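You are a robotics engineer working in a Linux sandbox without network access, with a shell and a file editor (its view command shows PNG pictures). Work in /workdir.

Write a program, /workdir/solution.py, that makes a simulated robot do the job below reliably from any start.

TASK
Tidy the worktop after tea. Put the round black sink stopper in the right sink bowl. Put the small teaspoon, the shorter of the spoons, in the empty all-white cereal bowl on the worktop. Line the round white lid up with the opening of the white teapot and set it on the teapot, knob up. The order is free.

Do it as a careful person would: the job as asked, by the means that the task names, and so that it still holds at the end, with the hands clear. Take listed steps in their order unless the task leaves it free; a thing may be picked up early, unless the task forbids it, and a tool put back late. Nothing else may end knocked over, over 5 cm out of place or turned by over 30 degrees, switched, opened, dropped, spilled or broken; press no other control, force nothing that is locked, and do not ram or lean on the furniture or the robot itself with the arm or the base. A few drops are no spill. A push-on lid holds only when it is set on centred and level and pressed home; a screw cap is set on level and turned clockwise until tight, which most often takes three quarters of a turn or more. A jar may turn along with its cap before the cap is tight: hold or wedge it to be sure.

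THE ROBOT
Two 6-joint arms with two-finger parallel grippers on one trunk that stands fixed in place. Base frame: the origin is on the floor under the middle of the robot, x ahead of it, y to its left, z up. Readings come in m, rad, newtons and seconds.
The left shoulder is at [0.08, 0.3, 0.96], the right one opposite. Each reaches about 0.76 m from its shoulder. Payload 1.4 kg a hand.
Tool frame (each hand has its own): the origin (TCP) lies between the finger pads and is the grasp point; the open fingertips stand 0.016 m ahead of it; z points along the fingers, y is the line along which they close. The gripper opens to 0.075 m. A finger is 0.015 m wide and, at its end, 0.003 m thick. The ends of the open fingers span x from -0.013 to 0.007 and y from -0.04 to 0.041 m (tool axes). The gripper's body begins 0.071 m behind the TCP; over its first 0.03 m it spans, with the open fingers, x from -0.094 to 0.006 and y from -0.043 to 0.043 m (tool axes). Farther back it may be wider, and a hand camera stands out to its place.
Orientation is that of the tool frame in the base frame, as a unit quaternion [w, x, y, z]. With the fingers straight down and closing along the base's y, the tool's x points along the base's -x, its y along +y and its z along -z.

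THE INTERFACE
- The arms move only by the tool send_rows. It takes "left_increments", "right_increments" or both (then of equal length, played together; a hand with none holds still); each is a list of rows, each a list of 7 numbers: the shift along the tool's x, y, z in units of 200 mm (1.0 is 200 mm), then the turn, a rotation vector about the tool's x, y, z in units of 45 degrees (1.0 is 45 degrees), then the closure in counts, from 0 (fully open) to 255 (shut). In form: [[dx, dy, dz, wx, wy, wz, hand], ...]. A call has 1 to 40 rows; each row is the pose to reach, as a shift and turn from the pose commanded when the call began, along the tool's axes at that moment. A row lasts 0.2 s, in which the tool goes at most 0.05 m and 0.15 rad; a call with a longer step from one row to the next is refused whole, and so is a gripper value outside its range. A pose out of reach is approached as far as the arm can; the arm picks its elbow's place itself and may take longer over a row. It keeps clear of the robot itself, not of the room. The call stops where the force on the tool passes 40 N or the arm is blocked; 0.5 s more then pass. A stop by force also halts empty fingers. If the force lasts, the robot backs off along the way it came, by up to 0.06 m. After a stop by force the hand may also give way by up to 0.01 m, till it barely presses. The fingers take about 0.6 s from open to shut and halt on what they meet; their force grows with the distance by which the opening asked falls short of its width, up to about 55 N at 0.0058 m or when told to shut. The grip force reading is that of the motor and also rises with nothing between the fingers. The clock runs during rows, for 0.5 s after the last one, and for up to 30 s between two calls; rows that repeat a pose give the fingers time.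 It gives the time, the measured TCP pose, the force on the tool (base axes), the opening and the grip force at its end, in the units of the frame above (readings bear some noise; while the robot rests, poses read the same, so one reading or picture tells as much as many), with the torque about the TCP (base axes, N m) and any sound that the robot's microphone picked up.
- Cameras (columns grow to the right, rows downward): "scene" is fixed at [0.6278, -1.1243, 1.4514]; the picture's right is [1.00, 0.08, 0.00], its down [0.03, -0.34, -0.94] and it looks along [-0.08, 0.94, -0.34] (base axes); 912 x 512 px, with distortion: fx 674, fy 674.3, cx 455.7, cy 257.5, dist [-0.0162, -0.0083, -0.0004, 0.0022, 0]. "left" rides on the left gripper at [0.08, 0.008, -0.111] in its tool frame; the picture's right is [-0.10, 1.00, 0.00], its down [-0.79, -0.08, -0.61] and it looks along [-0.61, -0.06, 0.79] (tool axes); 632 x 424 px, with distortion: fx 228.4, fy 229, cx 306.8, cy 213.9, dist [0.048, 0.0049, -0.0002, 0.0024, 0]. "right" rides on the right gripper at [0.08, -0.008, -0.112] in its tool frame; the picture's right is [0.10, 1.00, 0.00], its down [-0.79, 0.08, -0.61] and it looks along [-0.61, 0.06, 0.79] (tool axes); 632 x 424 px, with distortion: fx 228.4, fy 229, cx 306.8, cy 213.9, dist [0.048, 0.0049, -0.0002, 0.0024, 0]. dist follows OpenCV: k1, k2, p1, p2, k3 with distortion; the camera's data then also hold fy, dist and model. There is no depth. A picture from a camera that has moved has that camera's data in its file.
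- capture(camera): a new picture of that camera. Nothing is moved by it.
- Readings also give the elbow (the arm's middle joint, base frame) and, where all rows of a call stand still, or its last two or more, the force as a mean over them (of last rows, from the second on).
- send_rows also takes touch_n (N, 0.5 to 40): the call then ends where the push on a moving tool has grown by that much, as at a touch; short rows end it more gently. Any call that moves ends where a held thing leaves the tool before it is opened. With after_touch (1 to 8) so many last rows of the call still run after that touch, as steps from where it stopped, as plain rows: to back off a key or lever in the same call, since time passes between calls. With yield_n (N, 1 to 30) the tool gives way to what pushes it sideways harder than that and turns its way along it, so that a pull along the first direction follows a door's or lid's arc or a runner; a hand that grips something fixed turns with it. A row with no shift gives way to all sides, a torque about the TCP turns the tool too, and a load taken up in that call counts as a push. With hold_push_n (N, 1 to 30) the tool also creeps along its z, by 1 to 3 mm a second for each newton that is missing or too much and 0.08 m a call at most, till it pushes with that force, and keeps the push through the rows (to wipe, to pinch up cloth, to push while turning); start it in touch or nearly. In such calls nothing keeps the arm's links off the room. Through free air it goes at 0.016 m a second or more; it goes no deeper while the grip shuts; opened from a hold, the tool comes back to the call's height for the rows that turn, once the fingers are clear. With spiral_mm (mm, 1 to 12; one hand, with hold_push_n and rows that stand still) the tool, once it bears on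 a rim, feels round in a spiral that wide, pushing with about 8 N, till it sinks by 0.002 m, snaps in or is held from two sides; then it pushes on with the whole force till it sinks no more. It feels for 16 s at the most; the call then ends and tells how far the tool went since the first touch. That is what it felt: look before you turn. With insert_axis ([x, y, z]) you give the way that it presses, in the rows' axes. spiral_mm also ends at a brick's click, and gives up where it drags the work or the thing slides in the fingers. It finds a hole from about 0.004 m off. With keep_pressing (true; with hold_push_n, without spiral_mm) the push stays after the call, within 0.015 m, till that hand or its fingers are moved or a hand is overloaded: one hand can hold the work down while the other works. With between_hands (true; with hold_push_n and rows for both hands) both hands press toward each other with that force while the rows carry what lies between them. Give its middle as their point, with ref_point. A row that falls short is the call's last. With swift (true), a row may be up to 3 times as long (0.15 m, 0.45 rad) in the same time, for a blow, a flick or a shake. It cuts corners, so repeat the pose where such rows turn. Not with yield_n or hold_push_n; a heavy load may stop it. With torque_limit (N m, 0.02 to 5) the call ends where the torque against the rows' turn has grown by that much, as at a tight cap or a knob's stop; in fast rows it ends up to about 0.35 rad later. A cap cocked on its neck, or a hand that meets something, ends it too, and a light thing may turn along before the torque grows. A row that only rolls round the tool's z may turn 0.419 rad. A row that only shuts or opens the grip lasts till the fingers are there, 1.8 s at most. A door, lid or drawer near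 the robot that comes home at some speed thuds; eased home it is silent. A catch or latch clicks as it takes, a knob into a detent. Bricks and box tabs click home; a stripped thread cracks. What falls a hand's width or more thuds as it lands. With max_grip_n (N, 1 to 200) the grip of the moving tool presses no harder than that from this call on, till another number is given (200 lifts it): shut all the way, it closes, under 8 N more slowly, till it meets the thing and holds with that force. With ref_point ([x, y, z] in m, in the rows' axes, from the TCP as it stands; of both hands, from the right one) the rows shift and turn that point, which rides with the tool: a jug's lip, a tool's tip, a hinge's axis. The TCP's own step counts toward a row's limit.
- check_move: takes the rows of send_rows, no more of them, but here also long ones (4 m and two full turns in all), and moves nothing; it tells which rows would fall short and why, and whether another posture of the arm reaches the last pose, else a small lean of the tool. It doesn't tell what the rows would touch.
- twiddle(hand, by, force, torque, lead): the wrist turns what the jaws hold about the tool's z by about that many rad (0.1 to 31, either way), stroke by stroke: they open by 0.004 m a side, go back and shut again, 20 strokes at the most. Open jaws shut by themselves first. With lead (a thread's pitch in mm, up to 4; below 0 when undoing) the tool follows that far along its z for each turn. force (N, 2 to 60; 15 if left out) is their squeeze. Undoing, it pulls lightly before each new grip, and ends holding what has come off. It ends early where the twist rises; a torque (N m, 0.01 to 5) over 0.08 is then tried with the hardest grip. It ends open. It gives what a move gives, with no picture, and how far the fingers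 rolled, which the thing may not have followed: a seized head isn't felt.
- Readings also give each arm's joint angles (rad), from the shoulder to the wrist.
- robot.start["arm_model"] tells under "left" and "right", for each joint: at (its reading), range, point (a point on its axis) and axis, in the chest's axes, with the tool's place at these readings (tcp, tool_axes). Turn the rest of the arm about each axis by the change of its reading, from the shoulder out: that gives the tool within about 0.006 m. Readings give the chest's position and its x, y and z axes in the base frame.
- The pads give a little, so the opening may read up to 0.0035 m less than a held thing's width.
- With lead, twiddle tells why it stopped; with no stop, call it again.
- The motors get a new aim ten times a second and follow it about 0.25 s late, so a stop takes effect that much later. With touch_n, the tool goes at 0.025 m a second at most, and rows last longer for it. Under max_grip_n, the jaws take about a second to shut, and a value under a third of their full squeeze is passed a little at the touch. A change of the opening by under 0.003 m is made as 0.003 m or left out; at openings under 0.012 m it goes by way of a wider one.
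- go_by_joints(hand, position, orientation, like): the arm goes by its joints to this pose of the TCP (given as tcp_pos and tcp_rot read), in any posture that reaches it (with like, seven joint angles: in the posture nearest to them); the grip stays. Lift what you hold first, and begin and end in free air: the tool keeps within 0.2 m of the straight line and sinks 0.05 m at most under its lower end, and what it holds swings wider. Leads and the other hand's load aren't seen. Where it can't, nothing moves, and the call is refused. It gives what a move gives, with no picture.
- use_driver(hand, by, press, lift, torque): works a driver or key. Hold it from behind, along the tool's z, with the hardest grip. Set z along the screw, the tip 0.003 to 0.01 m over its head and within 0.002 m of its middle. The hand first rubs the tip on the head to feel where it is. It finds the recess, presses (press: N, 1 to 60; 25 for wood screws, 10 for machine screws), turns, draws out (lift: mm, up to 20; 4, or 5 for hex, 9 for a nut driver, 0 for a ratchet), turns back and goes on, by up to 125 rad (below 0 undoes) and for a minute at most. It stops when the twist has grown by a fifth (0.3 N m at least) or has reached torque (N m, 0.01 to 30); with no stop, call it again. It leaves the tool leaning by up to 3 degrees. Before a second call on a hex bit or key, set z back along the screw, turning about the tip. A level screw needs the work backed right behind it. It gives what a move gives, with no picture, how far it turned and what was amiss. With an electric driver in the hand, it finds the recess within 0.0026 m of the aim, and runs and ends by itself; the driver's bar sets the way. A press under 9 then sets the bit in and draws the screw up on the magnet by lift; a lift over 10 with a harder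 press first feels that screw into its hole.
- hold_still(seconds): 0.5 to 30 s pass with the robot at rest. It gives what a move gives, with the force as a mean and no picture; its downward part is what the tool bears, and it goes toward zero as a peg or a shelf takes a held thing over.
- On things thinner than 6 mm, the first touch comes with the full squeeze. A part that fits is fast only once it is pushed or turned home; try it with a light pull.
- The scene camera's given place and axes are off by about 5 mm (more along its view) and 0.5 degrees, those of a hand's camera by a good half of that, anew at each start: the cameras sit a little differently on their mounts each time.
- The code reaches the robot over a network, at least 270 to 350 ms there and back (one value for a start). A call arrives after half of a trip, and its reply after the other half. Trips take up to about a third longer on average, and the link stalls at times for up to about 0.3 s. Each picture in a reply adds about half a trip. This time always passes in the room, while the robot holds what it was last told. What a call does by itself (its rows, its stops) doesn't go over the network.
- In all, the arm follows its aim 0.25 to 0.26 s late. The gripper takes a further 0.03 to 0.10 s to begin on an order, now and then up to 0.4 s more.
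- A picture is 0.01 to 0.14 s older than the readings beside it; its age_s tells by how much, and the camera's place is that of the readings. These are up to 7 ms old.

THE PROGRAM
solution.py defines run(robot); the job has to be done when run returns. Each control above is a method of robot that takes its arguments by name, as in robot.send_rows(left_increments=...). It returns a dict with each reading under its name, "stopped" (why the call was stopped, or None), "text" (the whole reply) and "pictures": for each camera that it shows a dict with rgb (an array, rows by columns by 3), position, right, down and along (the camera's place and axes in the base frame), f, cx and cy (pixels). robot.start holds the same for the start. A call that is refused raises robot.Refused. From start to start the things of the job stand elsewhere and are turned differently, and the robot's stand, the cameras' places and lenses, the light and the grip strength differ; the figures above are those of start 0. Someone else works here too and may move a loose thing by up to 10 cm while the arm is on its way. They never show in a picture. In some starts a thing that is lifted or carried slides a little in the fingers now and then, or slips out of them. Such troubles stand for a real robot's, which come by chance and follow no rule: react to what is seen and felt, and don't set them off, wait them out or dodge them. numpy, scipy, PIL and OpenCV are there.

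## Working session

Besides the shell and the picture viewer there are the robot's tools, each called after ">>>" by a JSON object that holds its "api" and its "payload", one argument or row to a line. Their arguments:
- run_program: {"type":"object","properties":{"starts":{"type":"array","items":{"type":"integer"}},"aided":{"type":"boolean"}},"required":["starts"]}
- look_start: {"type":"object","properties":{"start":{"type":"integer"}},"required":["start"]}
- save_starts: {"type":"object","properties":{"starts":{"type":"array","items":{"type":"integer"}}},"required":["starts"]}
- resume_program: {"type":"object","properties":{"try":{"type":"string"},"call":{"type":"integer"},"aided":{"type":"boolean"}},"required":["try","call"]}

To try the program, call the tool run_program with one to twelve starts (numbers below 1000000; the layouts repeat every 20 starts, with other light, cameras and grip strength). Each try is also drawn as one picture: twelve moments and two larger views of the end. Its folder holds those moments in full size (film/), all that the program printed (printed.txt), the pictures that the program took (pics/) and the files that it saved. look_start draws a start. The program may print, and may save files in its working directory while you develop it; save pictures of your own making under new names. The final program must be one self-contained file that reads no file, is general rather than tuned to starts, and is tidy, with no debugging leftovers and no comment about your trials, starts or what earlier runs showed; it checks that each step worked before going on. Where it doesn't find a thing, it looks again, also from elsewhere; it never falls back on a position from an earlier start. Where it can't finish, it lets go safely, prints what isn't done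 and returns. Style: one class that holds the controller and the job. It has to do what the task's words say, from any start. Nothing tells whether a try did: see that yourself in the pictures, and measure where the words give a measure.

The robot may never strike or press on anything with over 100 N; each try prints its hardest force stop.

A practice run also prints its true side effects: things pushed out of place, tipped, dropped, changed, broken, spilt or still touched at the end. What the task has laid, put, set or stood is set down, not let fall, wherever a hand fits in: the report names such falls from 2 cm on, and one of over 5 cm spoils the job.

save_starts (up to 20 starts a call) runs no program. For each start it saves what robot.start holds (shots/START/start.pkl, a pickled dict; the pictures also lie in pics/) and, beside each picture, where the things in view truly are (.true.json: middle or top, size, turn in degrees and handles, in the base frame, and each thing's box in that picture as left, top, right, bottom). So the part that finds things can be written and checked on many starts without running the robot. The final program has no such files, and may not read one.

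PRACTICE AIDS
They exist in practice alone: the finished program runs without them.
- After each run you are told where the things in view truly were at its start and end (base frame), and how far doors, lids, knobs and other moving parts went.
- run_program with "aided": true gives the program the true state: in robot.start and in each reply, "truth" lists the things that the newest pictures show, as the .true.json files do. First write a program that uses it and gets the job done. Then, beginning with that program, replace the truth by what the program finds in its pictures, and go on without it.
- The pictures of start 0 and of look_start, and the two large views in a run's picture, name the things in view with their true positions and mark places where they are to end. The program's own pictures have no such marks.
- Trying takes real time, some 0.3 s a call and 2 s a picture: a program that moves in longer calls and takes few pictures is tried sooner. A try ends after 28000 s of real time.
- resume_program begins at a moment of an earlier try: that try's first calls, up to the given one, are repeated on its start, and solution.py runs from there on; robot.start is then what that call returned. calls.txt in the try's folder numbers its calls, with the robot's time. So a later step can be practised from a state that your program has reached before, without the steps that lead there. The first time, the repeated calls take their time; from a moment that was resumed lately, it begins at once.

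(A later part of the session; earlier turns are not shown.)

View /workdir/dev/m.png

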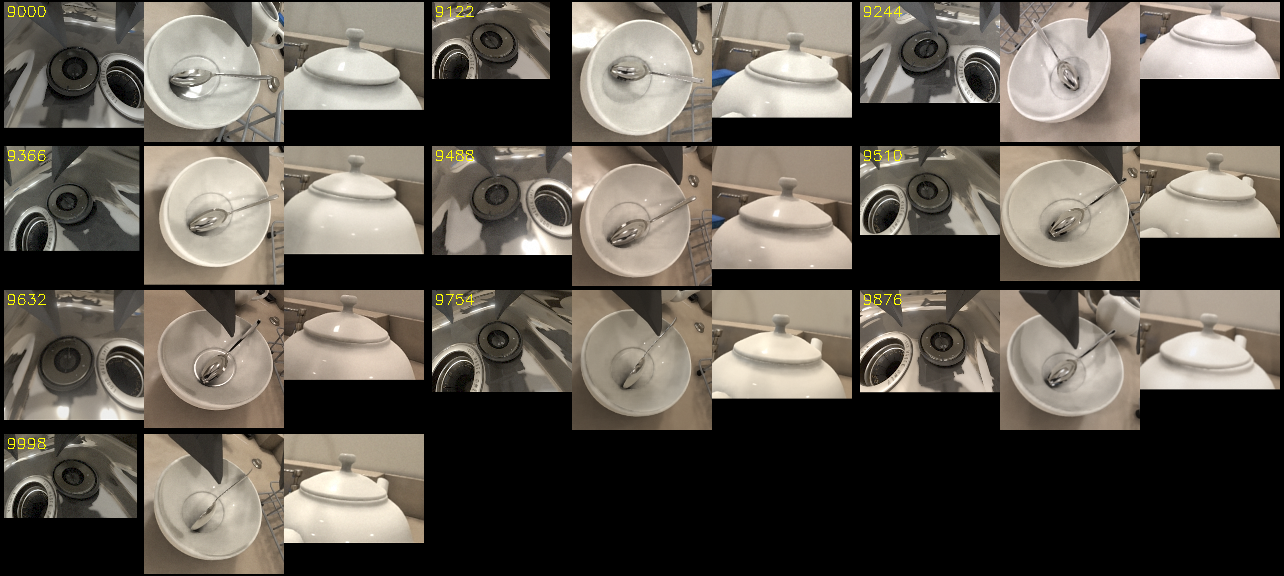

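>>> {"api": "run_program", "payload": {
  "starts": [10001,10123,10245,10367,10489,10511,10633,10755,10877,10999]
}}

```text
start 10001: the program ran to its end; ended at 319 s after 145 calls; force stops 0; side effects: none; picture: runs/040_start10001/film.png
truly, at the start (base frame, m): sink stopper middle [0.387, 0.188, 0.918], turned 49.0 degrees; teaspoon middle [0.398, -0.267, 0.917], turned 45.0 degrees; cereal bowl middle [0.583, -0.292, 0.944], turned -44.0 degrees; teapot lid middle [0.417, -0.08, 0.93], turned 56.0 degrees; teapot middle [0.646, -0.06, 0.969], turned 0.0 degrees; dirty mug middle [0.48, -0.568, 0.957], turned -90.0 degrees; dishwasher start button middle [0.349, -0.549, 0.771], slid to -0.0 (shut 0.0, open 0.002); dishwasher program dial middle [0.34, -0.271, 0.777], turned to 0.0 degrees (shut 0.0, open 240.0); dirty mug middle [0.46, -0.718, 0.957], turned -90.0 degrees; dishwasher power button middle [0.349, -0.213, 0.771], slid to -0.0 (shut 0.0, open 0.002); dirty fork middle [0.622, -0.54, 0.921], turned -86.0 degrees
truly, at the end (base frame, m): sink stopper middle [0.542, 0.187, 0.694], turned 15.0 degrees; teaspoon middle [0.555, -0.3, 0.957], turned 15.0 degrees; cereal bowl middle [0.583, -0.292, 0.944], turned -44.0 degrees; teapot lid middle [0.652, -0.062, 1.039], turned 42.0 degrees; teapot middle [0.647, -0.06, 0.969], turned 0.0 degrees; dirty mug middle [0.48, -0.568, 0.957], turned -90.0 degrees; dishwasher program dial middle [0.34, -0.271, 0.777], turned to 0.0 degrees (shut 0.0, open 240.0); dishwasher power button middle [0.349, -0.213, 0.771], slid to -0.0 (shut 0.0, open 0.002); dishwasher start button middle [0.349, -0.549, 0.771], slid to -0.0 (shut 0.0, open 0.002); dirty mug middle [0.46, -0.718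, 0.957], turned -90.0 degrees; dirty fork middle [0.622, -0.54, 0.921], turned -86.0 degrees
truly, parts that move: dishwasher start button slides from 0 (shut) to 2 (open) mm: -0 at the start, -0 to -0 on the way, -0 at the end; dishwasher program dial turns from 0 (shut) to 240 (open) degrees: 0 at the start, 0 to 0 on the way, 0 at the end; dishwasher power button slides from 0 (shut) to 2 (open) mm: -0 at the start, -0 to -0 on the way, -0 at the end; disposer button slides from 0 (shut) to 6 (open) mm: -0 at the start, -0 to -0 on the way, -0 at the end; tap spout turns from -50 (shut) to 50 (open) degrees: 50 at the start, 50 to 50 on the way, 50 at the end; soap pump slides from 0 (shut) to 14 (open) mm: -0 at the start, -0 to -0 on the way, -0 at the end; tap lever turns from 0 (shut) to 30 (open) degrees: 0 at the start, 0 to 0 on the way, 0 at the end; soap pump collar turns from 0 (shut) to 70 (open) degrees: 0 at the start, 0 to 0 on the way, 0 at the end
Done.

start 10123: the program ran to its end; ended at 351 s after 161 calls; force stops 0; side effects: none; picture: runs/040_start10123/film.png
truly, at the start (base frame, m): sink stopper middle [0.367, 0.234, 0.918], turned 175.0 degrees; teaspoon middle [0.428, -0.215, 0.917], turned -113.0 degrees; cereal bowl middle [0.586, -0.308, 0.944], turned -143.0 degrees; teapot lid middle [0.408, 0.067, 0.93], turned -133.0 degrees; teapot middle [0.709, -0.071, 0.969], turned -2.0 degrees; dirty mug middle [0.48, -0.568, 0.957], turned -90.0 degrees; dishwasher start button middle [0.349, -0.549, 0.771], slid to -0.0 (shut 0.0, open 0.002); dishwasher program dial middle [0.34, -0.271, 0.777], turned to 0.0 degrees (shut 0.0, open 240.0); dirty mug middle [0.46, -0.718, 0.957], turned -90.0 degrees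; dishwasher power button middle [0.349, -0.213, 0.771], slid to -0.0 (shut 0.0, open 0.002)
truly, at the end (base frame, m): sink stopper middle [0.54, 0.229, 0.694], turned -180.0 degrees; right sink bowl top [0.625, 0.227, 0.686], turned -90.0 degrees; cereal bowl middle [0.586, -0.308, 0.944], turned -143.0 degrees; teapot lid middle [0.715, -0.073, 1.039], turned -112.0 degrees; teapot middle [0.709, -0.071, 0.969], turned -2.0 degrees; dirty mug middle [0.48, -0.568, 0.957], turned -90.0 degrees; dishwasher program dial middle [0.34, -0.271, 0.777], turned to 0.0 degrees (shut 0.0, open 240.0); dishwasher power button middle [0.349, -0.213, 0.771], slid to -0.0 (shut 0.0, open 0.002); dishwasher start button middle [0.349, -0.549, 0.771], slid to -0.0 (shut 0.0, open 0.002); dirty mug middle [0.46, -0.718, 0.957], turned -90.0 degrees; dirty fork middle [0.622, -0.54, 0.921], turned -86.0 degrees
truly, parts that move: dishwasher start button slides from 0 (shut) to 2 (open) mm: -0 at the start, -0 to -0 on the way, -0 at the end; dishwasher program dial turns from 0 (shut) to 240 (open) degrees: 0 at the start, 0 to 0 on the way, 0 at the end; dishwasher power button slides from 0 (shut) to 2 (open) mm: -0 at the start, -0 to -0 on the way, -0 at the end; disposer button slides from 0 (shut) to 6 (open) mm: -0 at the start, -0 to -0 on the way, -0 at the end; tap spout turns from -50 (shut) to 50 (open) degrees: 50 at the start, 50 to 50 on the way, 50 at the end; tap lever turns from 0 (shut) to 30 (open) degrees: 0 at the start, 0 to 0 on the way, 0 at the end; soap pump slides from 0 (shut) to 14 (open) mm: -0 at the start, -0 to -0 on the way, -0 at the end; soap pump collar turns from 0 (shut) to 70 (open) degrees: 0 at the start, 0 to 0 on the way, 0 at the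 end
Trouble: stopped in row 9 (right hand): the held thing left the tool; the commanded pose is now the measured one.
Trouble: the lid is not on the teapot yet.
Done.

start 10245: the program ran to its end; ended at 473 s after 221 calls; force stops 0; side effects: none; picture: runs/040_start10245/film.png
truly, at the start (base frame, m): sink stopper middle [0.437, 0.317, 0.918], turned 91.0 degrees; teaspoon middle [0.448, -0.159, 0.917], turned -9.0 degrees; cereal bowl middle [0.622, -0.221, 0.944], turned -100.0 degrees; teapot lid middle [0.416, -0.055, 0.93], turned 91.0 degrees; teapot middle [0.696, -0.01, 0.969], turned 0.0 degrees; dishwasher program dial middle [0.39, -0.221, 0.777], turned to 0.0 degrees (shut 0.0, open 240.0); dishwasher power button middle [0.399, -0.163, 0.771], slid to -0.0 (shut 0.0, open 0.002); dishwasher start button middle [0.399, -0.499, 0.771], slid to -0.0 (shut 0.0, open 0.002); dirty mug middle [0.53, -0.518, 0.957], turned -90.0 degrees; left sink cupboard door middle [0.411, 0.573, 0.495], turned to 0.0 degrees (shut 0.0, open 88.0); dishwasher door middle [0.436, -0.261, 0.467], turned to -0.0 degrees (shut 0.0, open 88.0)
truly, at the end (base frame, m): sink stopper middle [0.593, 0.233, 0.694], turned 15.0 degrees; right sink bowl top [0.675, 0.277, 0.686], turned -90.0 degrees; teaspoon middle [0.594, -0.24, 0.959], turned 31.0 degrees; cereal bowl middle [0.622, -0.221, 0.944], turned -101.0 degrees; teapot lid middle [0.699, -0.011, 1.039], turned 103.0 degrees; teapot middle [0.696, -0.01, 0.969], turned 0.0 degrees; dirty mug middle [0.53, -0.518, 0.957], turned -90.0 degrees; dishwasher program dial middle [0.39, -0.221, 0.777], turned to 0.0 degrees (shut 0.0, open 240.0); dishwasher start button middle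 [0.399, -0.499, 0.771], slid to -0.0 (shut 0.0, open 0.002); dishwasher power button middle [0.399, -0.163, 0.771], slid to -0.0 (shut 0.0, open 0.002); dirty mug middle [0.51, -0.668, 0.957], turned -90.0 degrees
truly, parts that move: dishwasher program dial turns from 0 (shut) to 240 (open) degrees: 0 at the start, 0 to 0 on the way, 0 at the end; dishwasher power button slides from 0 (shut) to 2 (open) mm: -0 at the start, -0 to -0 on the way, -0 at the end; dishwasher start button slides from 0 (shut) to 2 (open) mm: -0 at the start, -0 to -0 on the way, -0 at the end; left sink cupboard door turns from 0 (shut) to 88 (open) degrees: 0 at the start, 0 to 0 on the way, 0 at the end; dishwasher door turns from 0 (shut) to 88 (open) degrees: -0 at the start, -0 to -0 on the way, -0 at the end; tap spout turns from -50 (shut) to 50 (open) degrees: 50 at the start, 50 to 50 on the way, 50 at the end; tap lever turns from 0 (shut) to 30 (open) degrees: 0 at the start, 0 to 0 on the way, 0 at the end; tap heat knob turns from 0 (shut) to 60 (open) degrees: 0 at the start, 0 to 0 on the way, 0 at the end
Trouble: stopped in row 10 (right hand): the held thing left the tool; the commanded pose is now the measured one.
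Trouble: the spoon does not show in the bowl.
Trouble: stopped in row 7 (right hand): the held thing left the tool; the commanded pose is now the measured one.
Trouble: the spoon does not show in the bowl.
Trouble: stopped in row 8 (right hand): the held thing left the tool; the commanded pose is now the measured one.
Trouble: the spoon does not show in the bowl.
Trouble: stopped in row 10 (right hand): the held thing left the tool; the commanded pose is now the measured one.
Trouble: the lid is not on the teapot yet.
Done.

start 10367: the program ran to its end; ended at 329 s after 148 calls; force stops 0; side effects: none; picture: runs/040_start10367/film.png
truly, at the start (base frame, m): sink stopper middle [0.428, 0.187, 0.918], turned -79.0 degrees; teaspoon middle [0.487, -0.265, 0.917], turned -145.0 degrees; cereal bowl middle [0.657, -0.191, 0.944], turned 5.0 degrees; teapot lid middle [0.429, -0.001, 0.93], turned 54.0 degrees; teapot middle [0.688, 0.022, 0.969], turned 9.0 degrees; dishwasher program dial middle [0.39, -0.221, 0.777], turned to 0.0 degrees (shut 0.0, open 240.0); dishwasher power button middle [0.399, -0.163, 0.771], slid to -0.0 (shut 0.0, open 0.002); dishwasher start button middle [0.399, -0.499, 0.771], slid to -0.0 (shut 0.0, open 0.002); dirty mug middle [0.53, -0.518, 0.957], turned -90.0 degrees; right sink cupboard door middle [0.411, 0.219, 0.495], turned to 0.0 degrees (shut 0.0, open 100.0); dishwasher door middle [0.436, -0.261, 0.467], turned to -0.0 degrees (shut 0.0, open 88.0)
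truly, at the end (base frame, m): sink stopper middle [0.592, 0.316, 0.694], turned -15.0 degrees; right sink bowl top [0.675, 0.277, 0.686], turned -90.0 degrees; teaspoon middle [0.687, -0.175, 0.958], turned -150.0 degrees; cereal bowl middle [0.657, -0.191, 0.944], turned 5.0 degrees; teapot lid middle [0.694, 0.022, 1.039], turned 50.0 degrees; teapot middle [0.688, 0.022, 0.969], turned 9.0 degrees; dirty mug middle [0.53, -0.518, 0.957], turned -90.0 degrees; dishwasher program dial middle [0.39, -0.221, 0.777], turned to 0.0 degrees (shut 0.0, open 240.0); dishwasher start button middle [0.399, -0.499, 0.771], slid to -0.0 (shut 0.0, open 0.002); dishwasher power button middle [0.399, -0.163, 0.771], slid to -0.0 (shut 0.0, open 0.002); dirty mug middle [0.51, -0.668, 0.957], turned -90.0 degrees
truly, parts that move: dishwasher program dial turns from 0 (shut) to 240 (open) degrees: 0 at the start, 0 to 0 on the way, 0 at the end; dishwasher power button slides from 0 (shut) to 2 (open) mm: -0 at the start, -0 to -0 on the way, -0 at the end; dishwasher start button slides from 0 (shut) to 2 (open) mm: -0 at the start, -0 to -0 on the way, -0 at the end; right sink cupboard door turns from 0 (shut) to 100 (open) degrees: 0 at the start, 0 to 0 on the way, 0 at the end; dishwasher door turns from 0 (shut) to 88 (open) degrees: -0 at the start, -0 to -0 on the way, -0 at the end; tap spout turns from -50 (shut) to 50 (open) degrees: 50 at the start, 50 to 50 on the way, 50 at the end; soap pump collar turns from 0 (shut) to 70 (open) degrees: 0 at the start, 0 to 0 on the way, 0 at the end; soap pump slides from 0 (shut) to 14 (open) mm: -0 at the start, -0 to -0 on the way, -0 at the end
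Done.

start 10489: the program ran to its end; ended at 302 s after 136 calls; force stops 0; side effects: none; picture: runs/040_start10489/film.png
truly, at the start (base frame, m): sink stopper middle [0.368, 0.083, 0.918], turned -172.0 degrees; teaspoon middle [0.393, -0.267, 0.917], turned -166.0 degrees; cereal bowl middle [0.585, -0.313, 0.944], turned -59.0 degrees; teapot lid middle [0.368, -0.164, 0.93], turned 89.0 degrees; teapot middle [0.642, -0.069, 0.969], turned -5.0 degrees; dirty mug middle [0.48, -0.618, 0.957], turned -90.0 degrees; dishwasher program dial middle [0.34, -0.321, 0.777], turned to 0.0 degrees (shut 0.0, open 240.0); dishwasher start button middle [0.349, -0.599, 0.771], slid to -0.0 (shut 0.0, open 0.002); dishwasher power button middle [0.349, -0.263, 0.771], slid to -0.0 (shut 0.0, open 0.002); dirty mug middle [0.46, -0.768, 0.957], turned -90.0 degrees; white bowl middle [0.537, 0.515, 0.723], turned -90.0 degrees
truly, at the end (base frame, m): sink stopper middle [0.541, 0.136, 0.694], turned -165.0 degrees; right sink bowl top [0.625, 0.177, 0.686], turned -90.0 degrees; teaspoon middle [0.614, -0.321, 0.957], turned 164.0 degrees; cereal bowl middle [0.585, -0.313, 0.944], turned -59.0 degrees; teapot lid middle [0.645, -0.07, 1.039], turned 124.0 degrees; teapot middle [0.642, -0.069, 0.969], turned -5.0 degrees; dishwasher program dial middle [0.34, -0.321, 0.777], turned to 0.0 degrees (shut 0.0, open 240.0); dishwasher power button middle [0.349, -0.263, 0.771], slid to -0.0 (shut 0.0, open 0.002); dirty mug middle [0.48, -0.618, 0.957], turned -90.0 degrees; dishwasher start button middle [0.349, -0.599, 0.771], slid to -0.0 (shut 0.0, open 0.002); dirty mug middle [0.46, -0.768, 0.957], turned -90.0 degrees
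truly, parts that move: dishwasher program dial turns from 0 (shut) to 240 (open) degrees: 0 at the start, 0 to 0 on the way, 0 at the end; dishwasher start button slides from 0 (shut) to 2 (open) mm: -0 at the start, -0 to -0 on the way, -0 at the end; dishwasher power button slides from 0 (shut) to 2 (open) mm: -0 at the start, -0 to -0 on the way, -0 at the end; disposer button slides from 0 (shut) to 6 (open) mm: -0 at the start, -0 to -0 on the way, -0 at the end; tap spout turns from -50 (shut) to 50 (open) degrees: 50 at the start, 50 to 50 on the way, 50 at the end; tap lever turns from 0 (shut) to 30 (open) degrees: 0 at the start, 0 to 0 on the way, 0 at the end; soap pump slides from 0 (shut) to 14 (open) mm: -0 at the start, -0 to -0 on the way, -0 at the end; tap heat knob turns from 0 (shut) to 60 (open) degrees: 0 at the start, 0 to 0 on the way, 0 at the end
Done.

start 10511: the program ran to its end; ended at 319 s after 144 calls; force stops 0; side effects: none; picture: runs/040_start10511/film.png
truly, at the start (base frame, m): sink stopper middle [0.418, 0.282, 0.918], turned -173.0 degrees; teaspoon middle [0.468, -0.281, 0.917], turned -159.0 degrees; cereal bowl middle [0.65, -0.262, 0.944], turned 82.0 degrees; teapot lid middle [0.448, -0.039, 0.93], turned -86.0 degrees; teapot middle [0.696, -0.06, 0.969], turned 0.0 degrees; dishwasher program dial middle [0.39, -0.271, 0.777], turned to 0.0 degrees (shut 0.0, open 240.0); dishwasher start button middle [0.399, -0.549, 0.771], slid to -0.0 (shut 0.0, open 0.002); dirty mug middle [0.53, -0.568, 0.957], turned -90.0 degrees; left sink cupboard door middle [0.411, 0.523, 0.495], turned to 0.0 degrees (shut 0.0, open 88.0); dishwasher door middle [0.436, -0.311, 0.467], turned to -0.0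 degrees (shut 0.0, open 88.0)
truly, at the end (base frame, m): sink stopper middle [0.592, 0.27, 0.694], turned -15.0 degrees; right sink bowl top [0.675, 0.227, 0.686], turned -90.0 degrees; teaspoon middle [0.683, -0.254, 0.958], turned -167.0 degrees; cereal bowl middle [0.65, -0.262, 0.944], turned 82.0 degrees; teapot lid middle [0.7, -0.063, 1.039], turned -46.0 degrees; teapot middle [0.696, -0.06, 0.969], turned 0.0 degrees; dishwasher program dial middle [0.39, -0.271, 0.777], turned to 0.0 degrees (shut 0.0, open 240.0); dirty mug middle [0.53, -0.568, 0.957], turned -90.0 degrees; dishwasher power button middle [0.399, -0.213, 0.771], slid to -0.0 (shut 0.0, open 0.002); dishwasher start button middle [0.399, -0.549, 0.771], slid to -0.0 (shut 0.0, open 0.002); dirty mug middle [0.51, -0.718, 0.957], turned -90.0 degrees
truly, parts that move: dishwasher program dial turns from 0 (shut) to 240 (open) degrees: 0 at the start, 0 to 0 on the way, 0 at the end; dishwasher start button slides from 0 (shut) to 2 (open) mm: -0 at the start, -0 to -0 on the way, -0 at the end; left sink cupboard door turns from 0 (shut) to 88 (open) degrees: 0 at the start, 0 to 0 on the way, 0 at the end; dishwasher door turns from 0 (shut) to 88 (open) degrees: -0 at the start, -0 to -0 on the way, -0 at the end; dishwasher power button slides from 0 (shut) to 2 (open) mm: -0 at the start, -0 to -0 on the way, -0 at the end; tap spout turns from -50 (shut) to 50 (open) degrees: 50 at the start, 50 to 50 on the way, 50 at the end; tap lever turns from 0 (shut) to 30 (open) degrees: 0 at the start, 0 to 0 on the way, 0 at the end; tap heat knob turns from 0 (shut) to 60 (open) degrees: 0 at the start, 0 to 0 on the way, 0 at the end
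Done.

start 10633: the program ran to its end; ended at 308 s after 138 calls; force stops 0; side effects: none; picture: runs/040_start10633/film.png
truly, at the start (base frame, m): sink stopper middle [0.423, 0.233, 0.918], turned -65.0 degrees; teaspoon middle [0.457, -0.192, 0.917], turned 5.0 degrees; cereal bowl middle [0.658, -0.172, 0.944], turned 177.0 degrees; teapot lid middle [0.421, 0.069, 0.93], turned 87.0 degrees; teapot middle [0.696, -0.01, 0.969], turned 0.0 degrees; dishwasher program dial middle [0.39, -0.221, 0.777], turned to 0.0 degrees (shut 0.0, open 240.0); dishwasher power button middle [0.399, -0.163, 0.771], slid to -0.0 (shut 0.0, open 0.002); dishwasher start button middle [0.399, -0.499, 0.771], slid to -0.0 (shut 0.0, open 0.002); dirty mug middle [0.53, -0.518, 0.957], turned -90.0 degrees; right sink cupboard door middle [0.411, 0.219, 0.495], turned to 0.0 degrees (shut 0.0, open 100.0); dirty mug middle [0.51, -0.668, 0.957], turned -90.0 degrees; dirty fork middle [0.672, -0.49, 0.921], turned -86.0 degrees; dishwasher door middle [0.436, -0.261, 0.467], turned to -0.0 degrees (shut 0.0, open 88.0)
truly, at the end (base frame, m): sink stopper middle [0.605, 0.277, 0.694], turned -1.0 degrees; right sink bowl top [0.675, 0.277, 0.686], turned -90.0 degrees; teaspoon middle [0.633, -0.177, 0.957], turned 1.0 degrees; cereal bowl middle [0.659, -0.172, 0.944], turned 178.0 degrees; teapot lid middle [0.7, -0.01, 1.039], turned 124.0 degrees; teapot middle [0.696, -0.01, 0.969], turned 0.0 degrees; dirty mug middle [0.53, -0.518, 0.957], turned -90.0 degrees; dishwasher start button middle [0.399, -0.499, 0.771], slid to -0.0 (shut 0.0, open 0.002); dishwasher program dial middle [0.39, -0.221, 0.777], turned to 0.0 degrees (shut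 0.0, open 240.0); dishwasher power button middle [0.399, -0.163, 0.771], slid to -0.0 (shut 0.0, open 0.002); dirty mug middle [0.51, -0.668, 0.957], turned -90.0 degrees
truly, parts that move: dishwasher program dial turns from 0 (shut) to 240 (open) degrees: 0 at the start, 0 to 0 on the way, 0 at the end; dishwasher power button slides from 0 (shut) to 2 (open) mm: -0 at the start, -0 to -0 on the way, -0 at the end; dishwasher start button slides from 0 (shut) to 2 (open) mm: -0 at the start, -0 to -0 on the way, -0 at the end; right sink cupboard door turns from 0 (shut) to 100 (open) degrees: 0 at the start, 0 to 0 on the way, 0 at the end; dishwasher door turns from 0 (shut) to 88 (open) degrees: -0 at the start, -0 to -0 on the way, -0 at the end; tap spout turns from -50 (shut) to 50 (open) degrees: 50 at the start, 50 to 50 on the way, 50 at the end; soap pump slides from 0 (shut) to 14 (open) mm: -0 at the start, -0 to -0 on the way, -0 at the end; soap pump collar turns from 0 (shut) to 70 (open) degrees: 0 at the start, 0 to 0 on the way, 0 at the end
Done.

start 10755: the program ran to its end; ended at 310 s after 143 calls; force stops 0; side effects: none; picture: runs/040_start10755/film.png
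truly, at the start (base frame, m): sink stopper middle [0.425, 0.155, 0.918], turned -174.0 degrees; teaspoon middle [0.431, -0.216, 0.917], turned -151.0 degrees; cereal bowl middle [0.621, -0.285, 0.944], turned -59.0 degrees; teapot lid middle [0.462, -0.09, 0.93], turned -27.0 degrees; teapot middle [0.708, -0.083, 0.969], turned 179.0 degrees; dishwasher program dial middle [0.39, -0.271, 0.777], turned to 0.0 degrees (shut 0.0, open 240.0); dishwasher start button middle [0.399, -0.549, 0.771], slid to -0.0 (shut 0.0, open 0.002); dirty mug middle [0.53, -0.568, 0.957], turned -90.0 degrees; right sink cupboard door middle [0.411, 0.169, 0.495], turned to 0.0 degrees (shut 0.0, open 100.0); dishwasher door middle [0.436, -0.311, 0.467], turned to -0.0 degrees (shut 0.0, open 88.0)
truly, at the end (base frame, m): sink stopper middle [0.59, 0.182, 0.694], turned -166.0 degrees; right sink bowl top [0.675, 0.227, 0.686], turned -90.0 degrees; cereal bowl middle [0.621, -0.285, 0.944], turned -59.0 degrees; teapot lid middle [0.706, -0.085, 1.039], turned -12.0 degrees; teapot middle [0.708, -0.083, 0.969], turned 180.0 degrees; dishwasher program dial middle [0.39, -0.271, 0.777], turned to 0.0 degrees (shut 0.0, open 240.0); dirty mug middle [0.53, -0.568, 0.957], turned -90.0 degrees; dishwasher power button middle [0.399, -0.213, 0.771], slid to -0.0 (shut 0.0, open 0.002); dishwasher start button middle [0.399, -0.549, 0.771], slid to -0.0 (shut 0.0, open 0.002); dirty mug middle [0.51, -0.718, 0.957], turned -90.0 degrees
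truly, parts that move: dishwasher program dial turns from 0 (shut) to 240 (open) degrees: 0 at the start, 0 to 0 on the way, 0 at the end; dishwasher start button slides from 0 (shut) to 2 (open) mm: -0 at the start, -0 to -0 on the way, -0 at the end; right sink cupboard door turns from 0 (shut) to 100 (open) degrees: 0 at the start, 0 to 0 on the way, 0 at the end; dishwasher door turns from 0 (shut) to 88 (open) degrees: -0 at the start, -0 to -0 on the way, -0 at the end; dishwasher power button slides from 0 (shut) to 2 (open) mm: -0 at the start, -0 to -0 on the way, -0 at the end; tap spout turns from -50 (shut) to 50 (open) degrees: 50 at the start, 50 to 50 on the way, 50 at the end; soap pump slides from 0 (shut) to 14 (open) mm: -0 at the start, -0 to -0 on the way, -0 at the end; tap lever turns from 0 (shut) to 30 (open) degrees: 0 at the start, 0 to 0 on the way, 0 at the end
Done.

start 10877: the program ran to its end; ended at 330 s after 152 calls; force stops 0; side effects: none; picture: runs/040_start10877/film.png
truly, at the start (base frame, m): sink stopper middle [0.493, 0.148, 0.918], turned -4.0 degrees; teaspoon middle [0.524, -0.227, 0.917], turned 89.0 degrees; cereal bowl middle [0.679, -0.255, 0.944], turned 79.0 degrees; teapot lid middle [0.464, -0.042, 0.93], turned -176.0 degrees; teapot middle [0.696, -0.044, 0.969], turned 158.0 degrees; dishwasher program dial middle [0.44, -0.271, 0.777], turned to 0.0 degrees (shut 0.0, open 240.0); dishwasher power button middle [0.449, -0.213, 0.771], slid to -0.0 (shut 0.0, open 0.002); dishwasher start button middle [0.449, -0.549, 0.771], slid to -0.0 (shut 0.0, open 0.002); dirty mug middle [0.58, -0.568, 0.957], turned -90.0 degrees; right sink cupboard door middle [0.461, 0.169, 0.495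], turned to 0.0 degrees (shut 0.0, open 100.0)
truly, at the end (base frame, m): sink stopper middle [0.665, 0.186, 0.694], turned 15.0 degrees; right sink bowl top [0.725, 0.227, 0.686], turned -90.0 degrees; teaspoon middle [0.708, -0.255, 0.957], turned 160.0 degrees; cereal bowl middle [0.679, -0.255, 0.944], turned 79.0 degrees; teapot lid middle [0.696, -0.044, 1.039], turned -154.0 degrees; teapot middle [0.696, -0.044, 0.969], turned 158.0 degrees; dishwasher program dial middle [0.44, -0.271, 0.777], turned to 0.0 degrees (shut 0.0, open 240.0); dishwasher power button middle [0.449, -0.213, 0.771], slid to -0.0 (shut 0.0, open 0.002); dirty mug middle [0.58, -0.568, 0.957], turned -90.0 degrees; dishwasher start button middle [0.449, -0.549, 0.771], slid to -0.0 (shut 0.0, open 0.002)
truly, parts that move: dishwasher program dial turns from 0 (shut) to 240 (open) degrees: 0 at the start, 0 to 0 on the way, 0 at the end; dishwasher power button slides from 0 (shut) to 2 (open) mm: -0 at the start, -0 to -0 on the way, -0 at the end; dishwasher start button slides from 0 (shut) to 2 (open) mm: -0 at the start, -0 to -0 on the way, -0 at the end; right sink cupboard door turns from 0 (shut) to 100 (open) degrees: 0 at the start, 0 to 0 on the way, 0 at the end; soap pump slides from 0 (shut) to 14 (open) mm: -0 at the start, -0 to -0 on the way, -0 at the end; tap lever turns from 0 (shut) to 30 (open) degrees: 0 at the start, 0 to 0 on the way, 0 at the end; soap pump collar turns from 0 (shut) to 70 (open) degrees: 0 at the start, 0 to 0 on the way, 0 at the end; tap spout turns from -50 (shut) to 50 (open) degrees: 50 at the start, 50 to 50 on the way, 50 at the end
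Done.

start 10999: the program ran to its end; ended at 331 s after 148 calls; force stops 0; side effects: none; picture: runs/040_start10999/film.png
truly, at the start (base frame, m): sink stopper middle [0.436, 0.284, 0.918], turned -36.0 degrees; teaspoon middle [0.506, -0.172, 0.917], turned 172.0 degrees; cereal bowl middle [0.7, -0.18, 0.944], turned -90.0 degrees; teapot lid middle [0.451, 0.085, 0.93], turned 111.0 degrees; teapot middle [0.701, 0.033, 0.969], turned 178.0 degrees; dishwasher program dial middle [0.39, -0.221, 0.777], turned to 0.0 degrees (shut 0.0, open 240.0); dishwasher power button middle [0.399, -0.163, 0.771], slid to -0.0 (shut 0.0, open 0.002); dishwasher start button middle [0.399, -0.499, 0.771], slid to -0.0 (shut 0.0, open 0.002); dirty mug middle [0.53, -0.518, 0.957], turned -90.0 degrees; left sink cupboard door middle [0.411, 0.573, 0.495], turned to 0.0 degrees (shut 0.0, open 88.0); dishwasher door middle [0.436, -0.261, 0.467], turned to -0.0 degrees (shut 0.0, open 88.0)
truly, at the end (base frame, m): sink stopper middle [0.588, 0.318, 0.694], turned -15.0 degrees; right sink bowl top [0.675, 0.277, 0.686], turned -90.0 degrees; teaspoon middle [0.728, -0.178, 0.957], turned -166.0 degrees; cereal bowl middle [0.701, -0.181, 0.944], turned -89.0 degrees; teapot lid middle [0.699, 0.033, 1.039], turned 147.0 degrees; teapot middle [0.701, 0.033, 0.969], turned 178.0 degrees; dirty mug middle [0.53, -0.518, 0.957], turned -90.0 degrees; dishwasher program dial middle [0.39, -0.221, 0.777], turned to 0.0 degrees (shut 0.0, open 240.0); dishwasher start button middle [0.399, -0.499, 0.771], slid to -0.0 (shut 0.0, open 0.002); dishwasher power button middle [0.399, -0.163, 0.771], slid to -0.0 (shut 0.0, open 0.002); dirty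 mug middle [0.51, -0.668, 0.957], turned -90.0 degrees
truly, parts that move: dishwasher program dial turns from 0 (shut) to 240 (open) degrees: 0 at the start, 0 to 0 on the way, 0 at the end; dishwasher power button slides from 0 (shut) to 2 (open) mm: -0 at the start, -0 to -0 on the way, -0 at the end; dishwasher start button slides from 0 (shut) to 2 (open) mm: -0 at the start, -0 to -0 on the way, -0 at the end; left sink cupboard door turns from 0 (shut) to 88 (open) degrees: 0 at the start, 0 to 0 on the way, 0 at the end; dishwasher door turns from 0 (shut) to 88 (open) degrees: -0 at the start, -0 to -0 on the way, -0 at the end; tap spout turns from -50 (shut) to 50 (open) degrees: 50 at the start, 50 to 50 on the way, 50 at the end; tap lever turns from 0 (shut) to 30 (open) degrees: 0 at the start, 0 to 0 on the way, 0 at the end; right sink cupboard door turns from 0 (shut) to 100 (open) degrees: 0 at the start, 0 to 0 on the way, 0 at the end
Done.
```

```bash
cd /workdir/dev; python ends.py 40; cd ../runs; for s in 10123 10245; do echo == $s; cat 040_start$s/printed.txt; grep -n -i "left the tool\|thud\|sound" 040_start$s/calls.txt | cut -c1-260; done; ls 040_start10245; head -5 040_start10245/calls.txt | cut -c1-300
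```

```text
== 10123
Trouble: stopped in row 9 (right hand): the held thing left the tool; the commanded pose is now the measured one.
Trouble: the lid is not on the teapot yet.
Done.
== 10245
Trouble: stopped in row 10 (right hand): the held thing left the tool; the commanded pose is now the measured one.
Trouble: the spoon does not show in the bowl.
Trouble: stopped in row 7 (right hand): the held thing left the tool; the commanded pose is now the measured one.
Trouble: the spoon does not show in the bowl.
Trouble: stopped in row 8 (right hand): the held thing left the tool; the commanded pose is now the measured one.
Trouble: the spoon does not show in the bowl.
Trouble: stopped in row 10 (right hand): the held thing left the tool; the commanded pose is now the measured one.
Trouble: the lid is not on the teapot yet.
Done.
calls.txt
film
film.png
pics
printed.txt
solution.py
1 2.0 s send_rows
2 4.0 s send_rows
3 6.4 s send_rows
4 6.7 s capture
5 10.2 s send_rows
```

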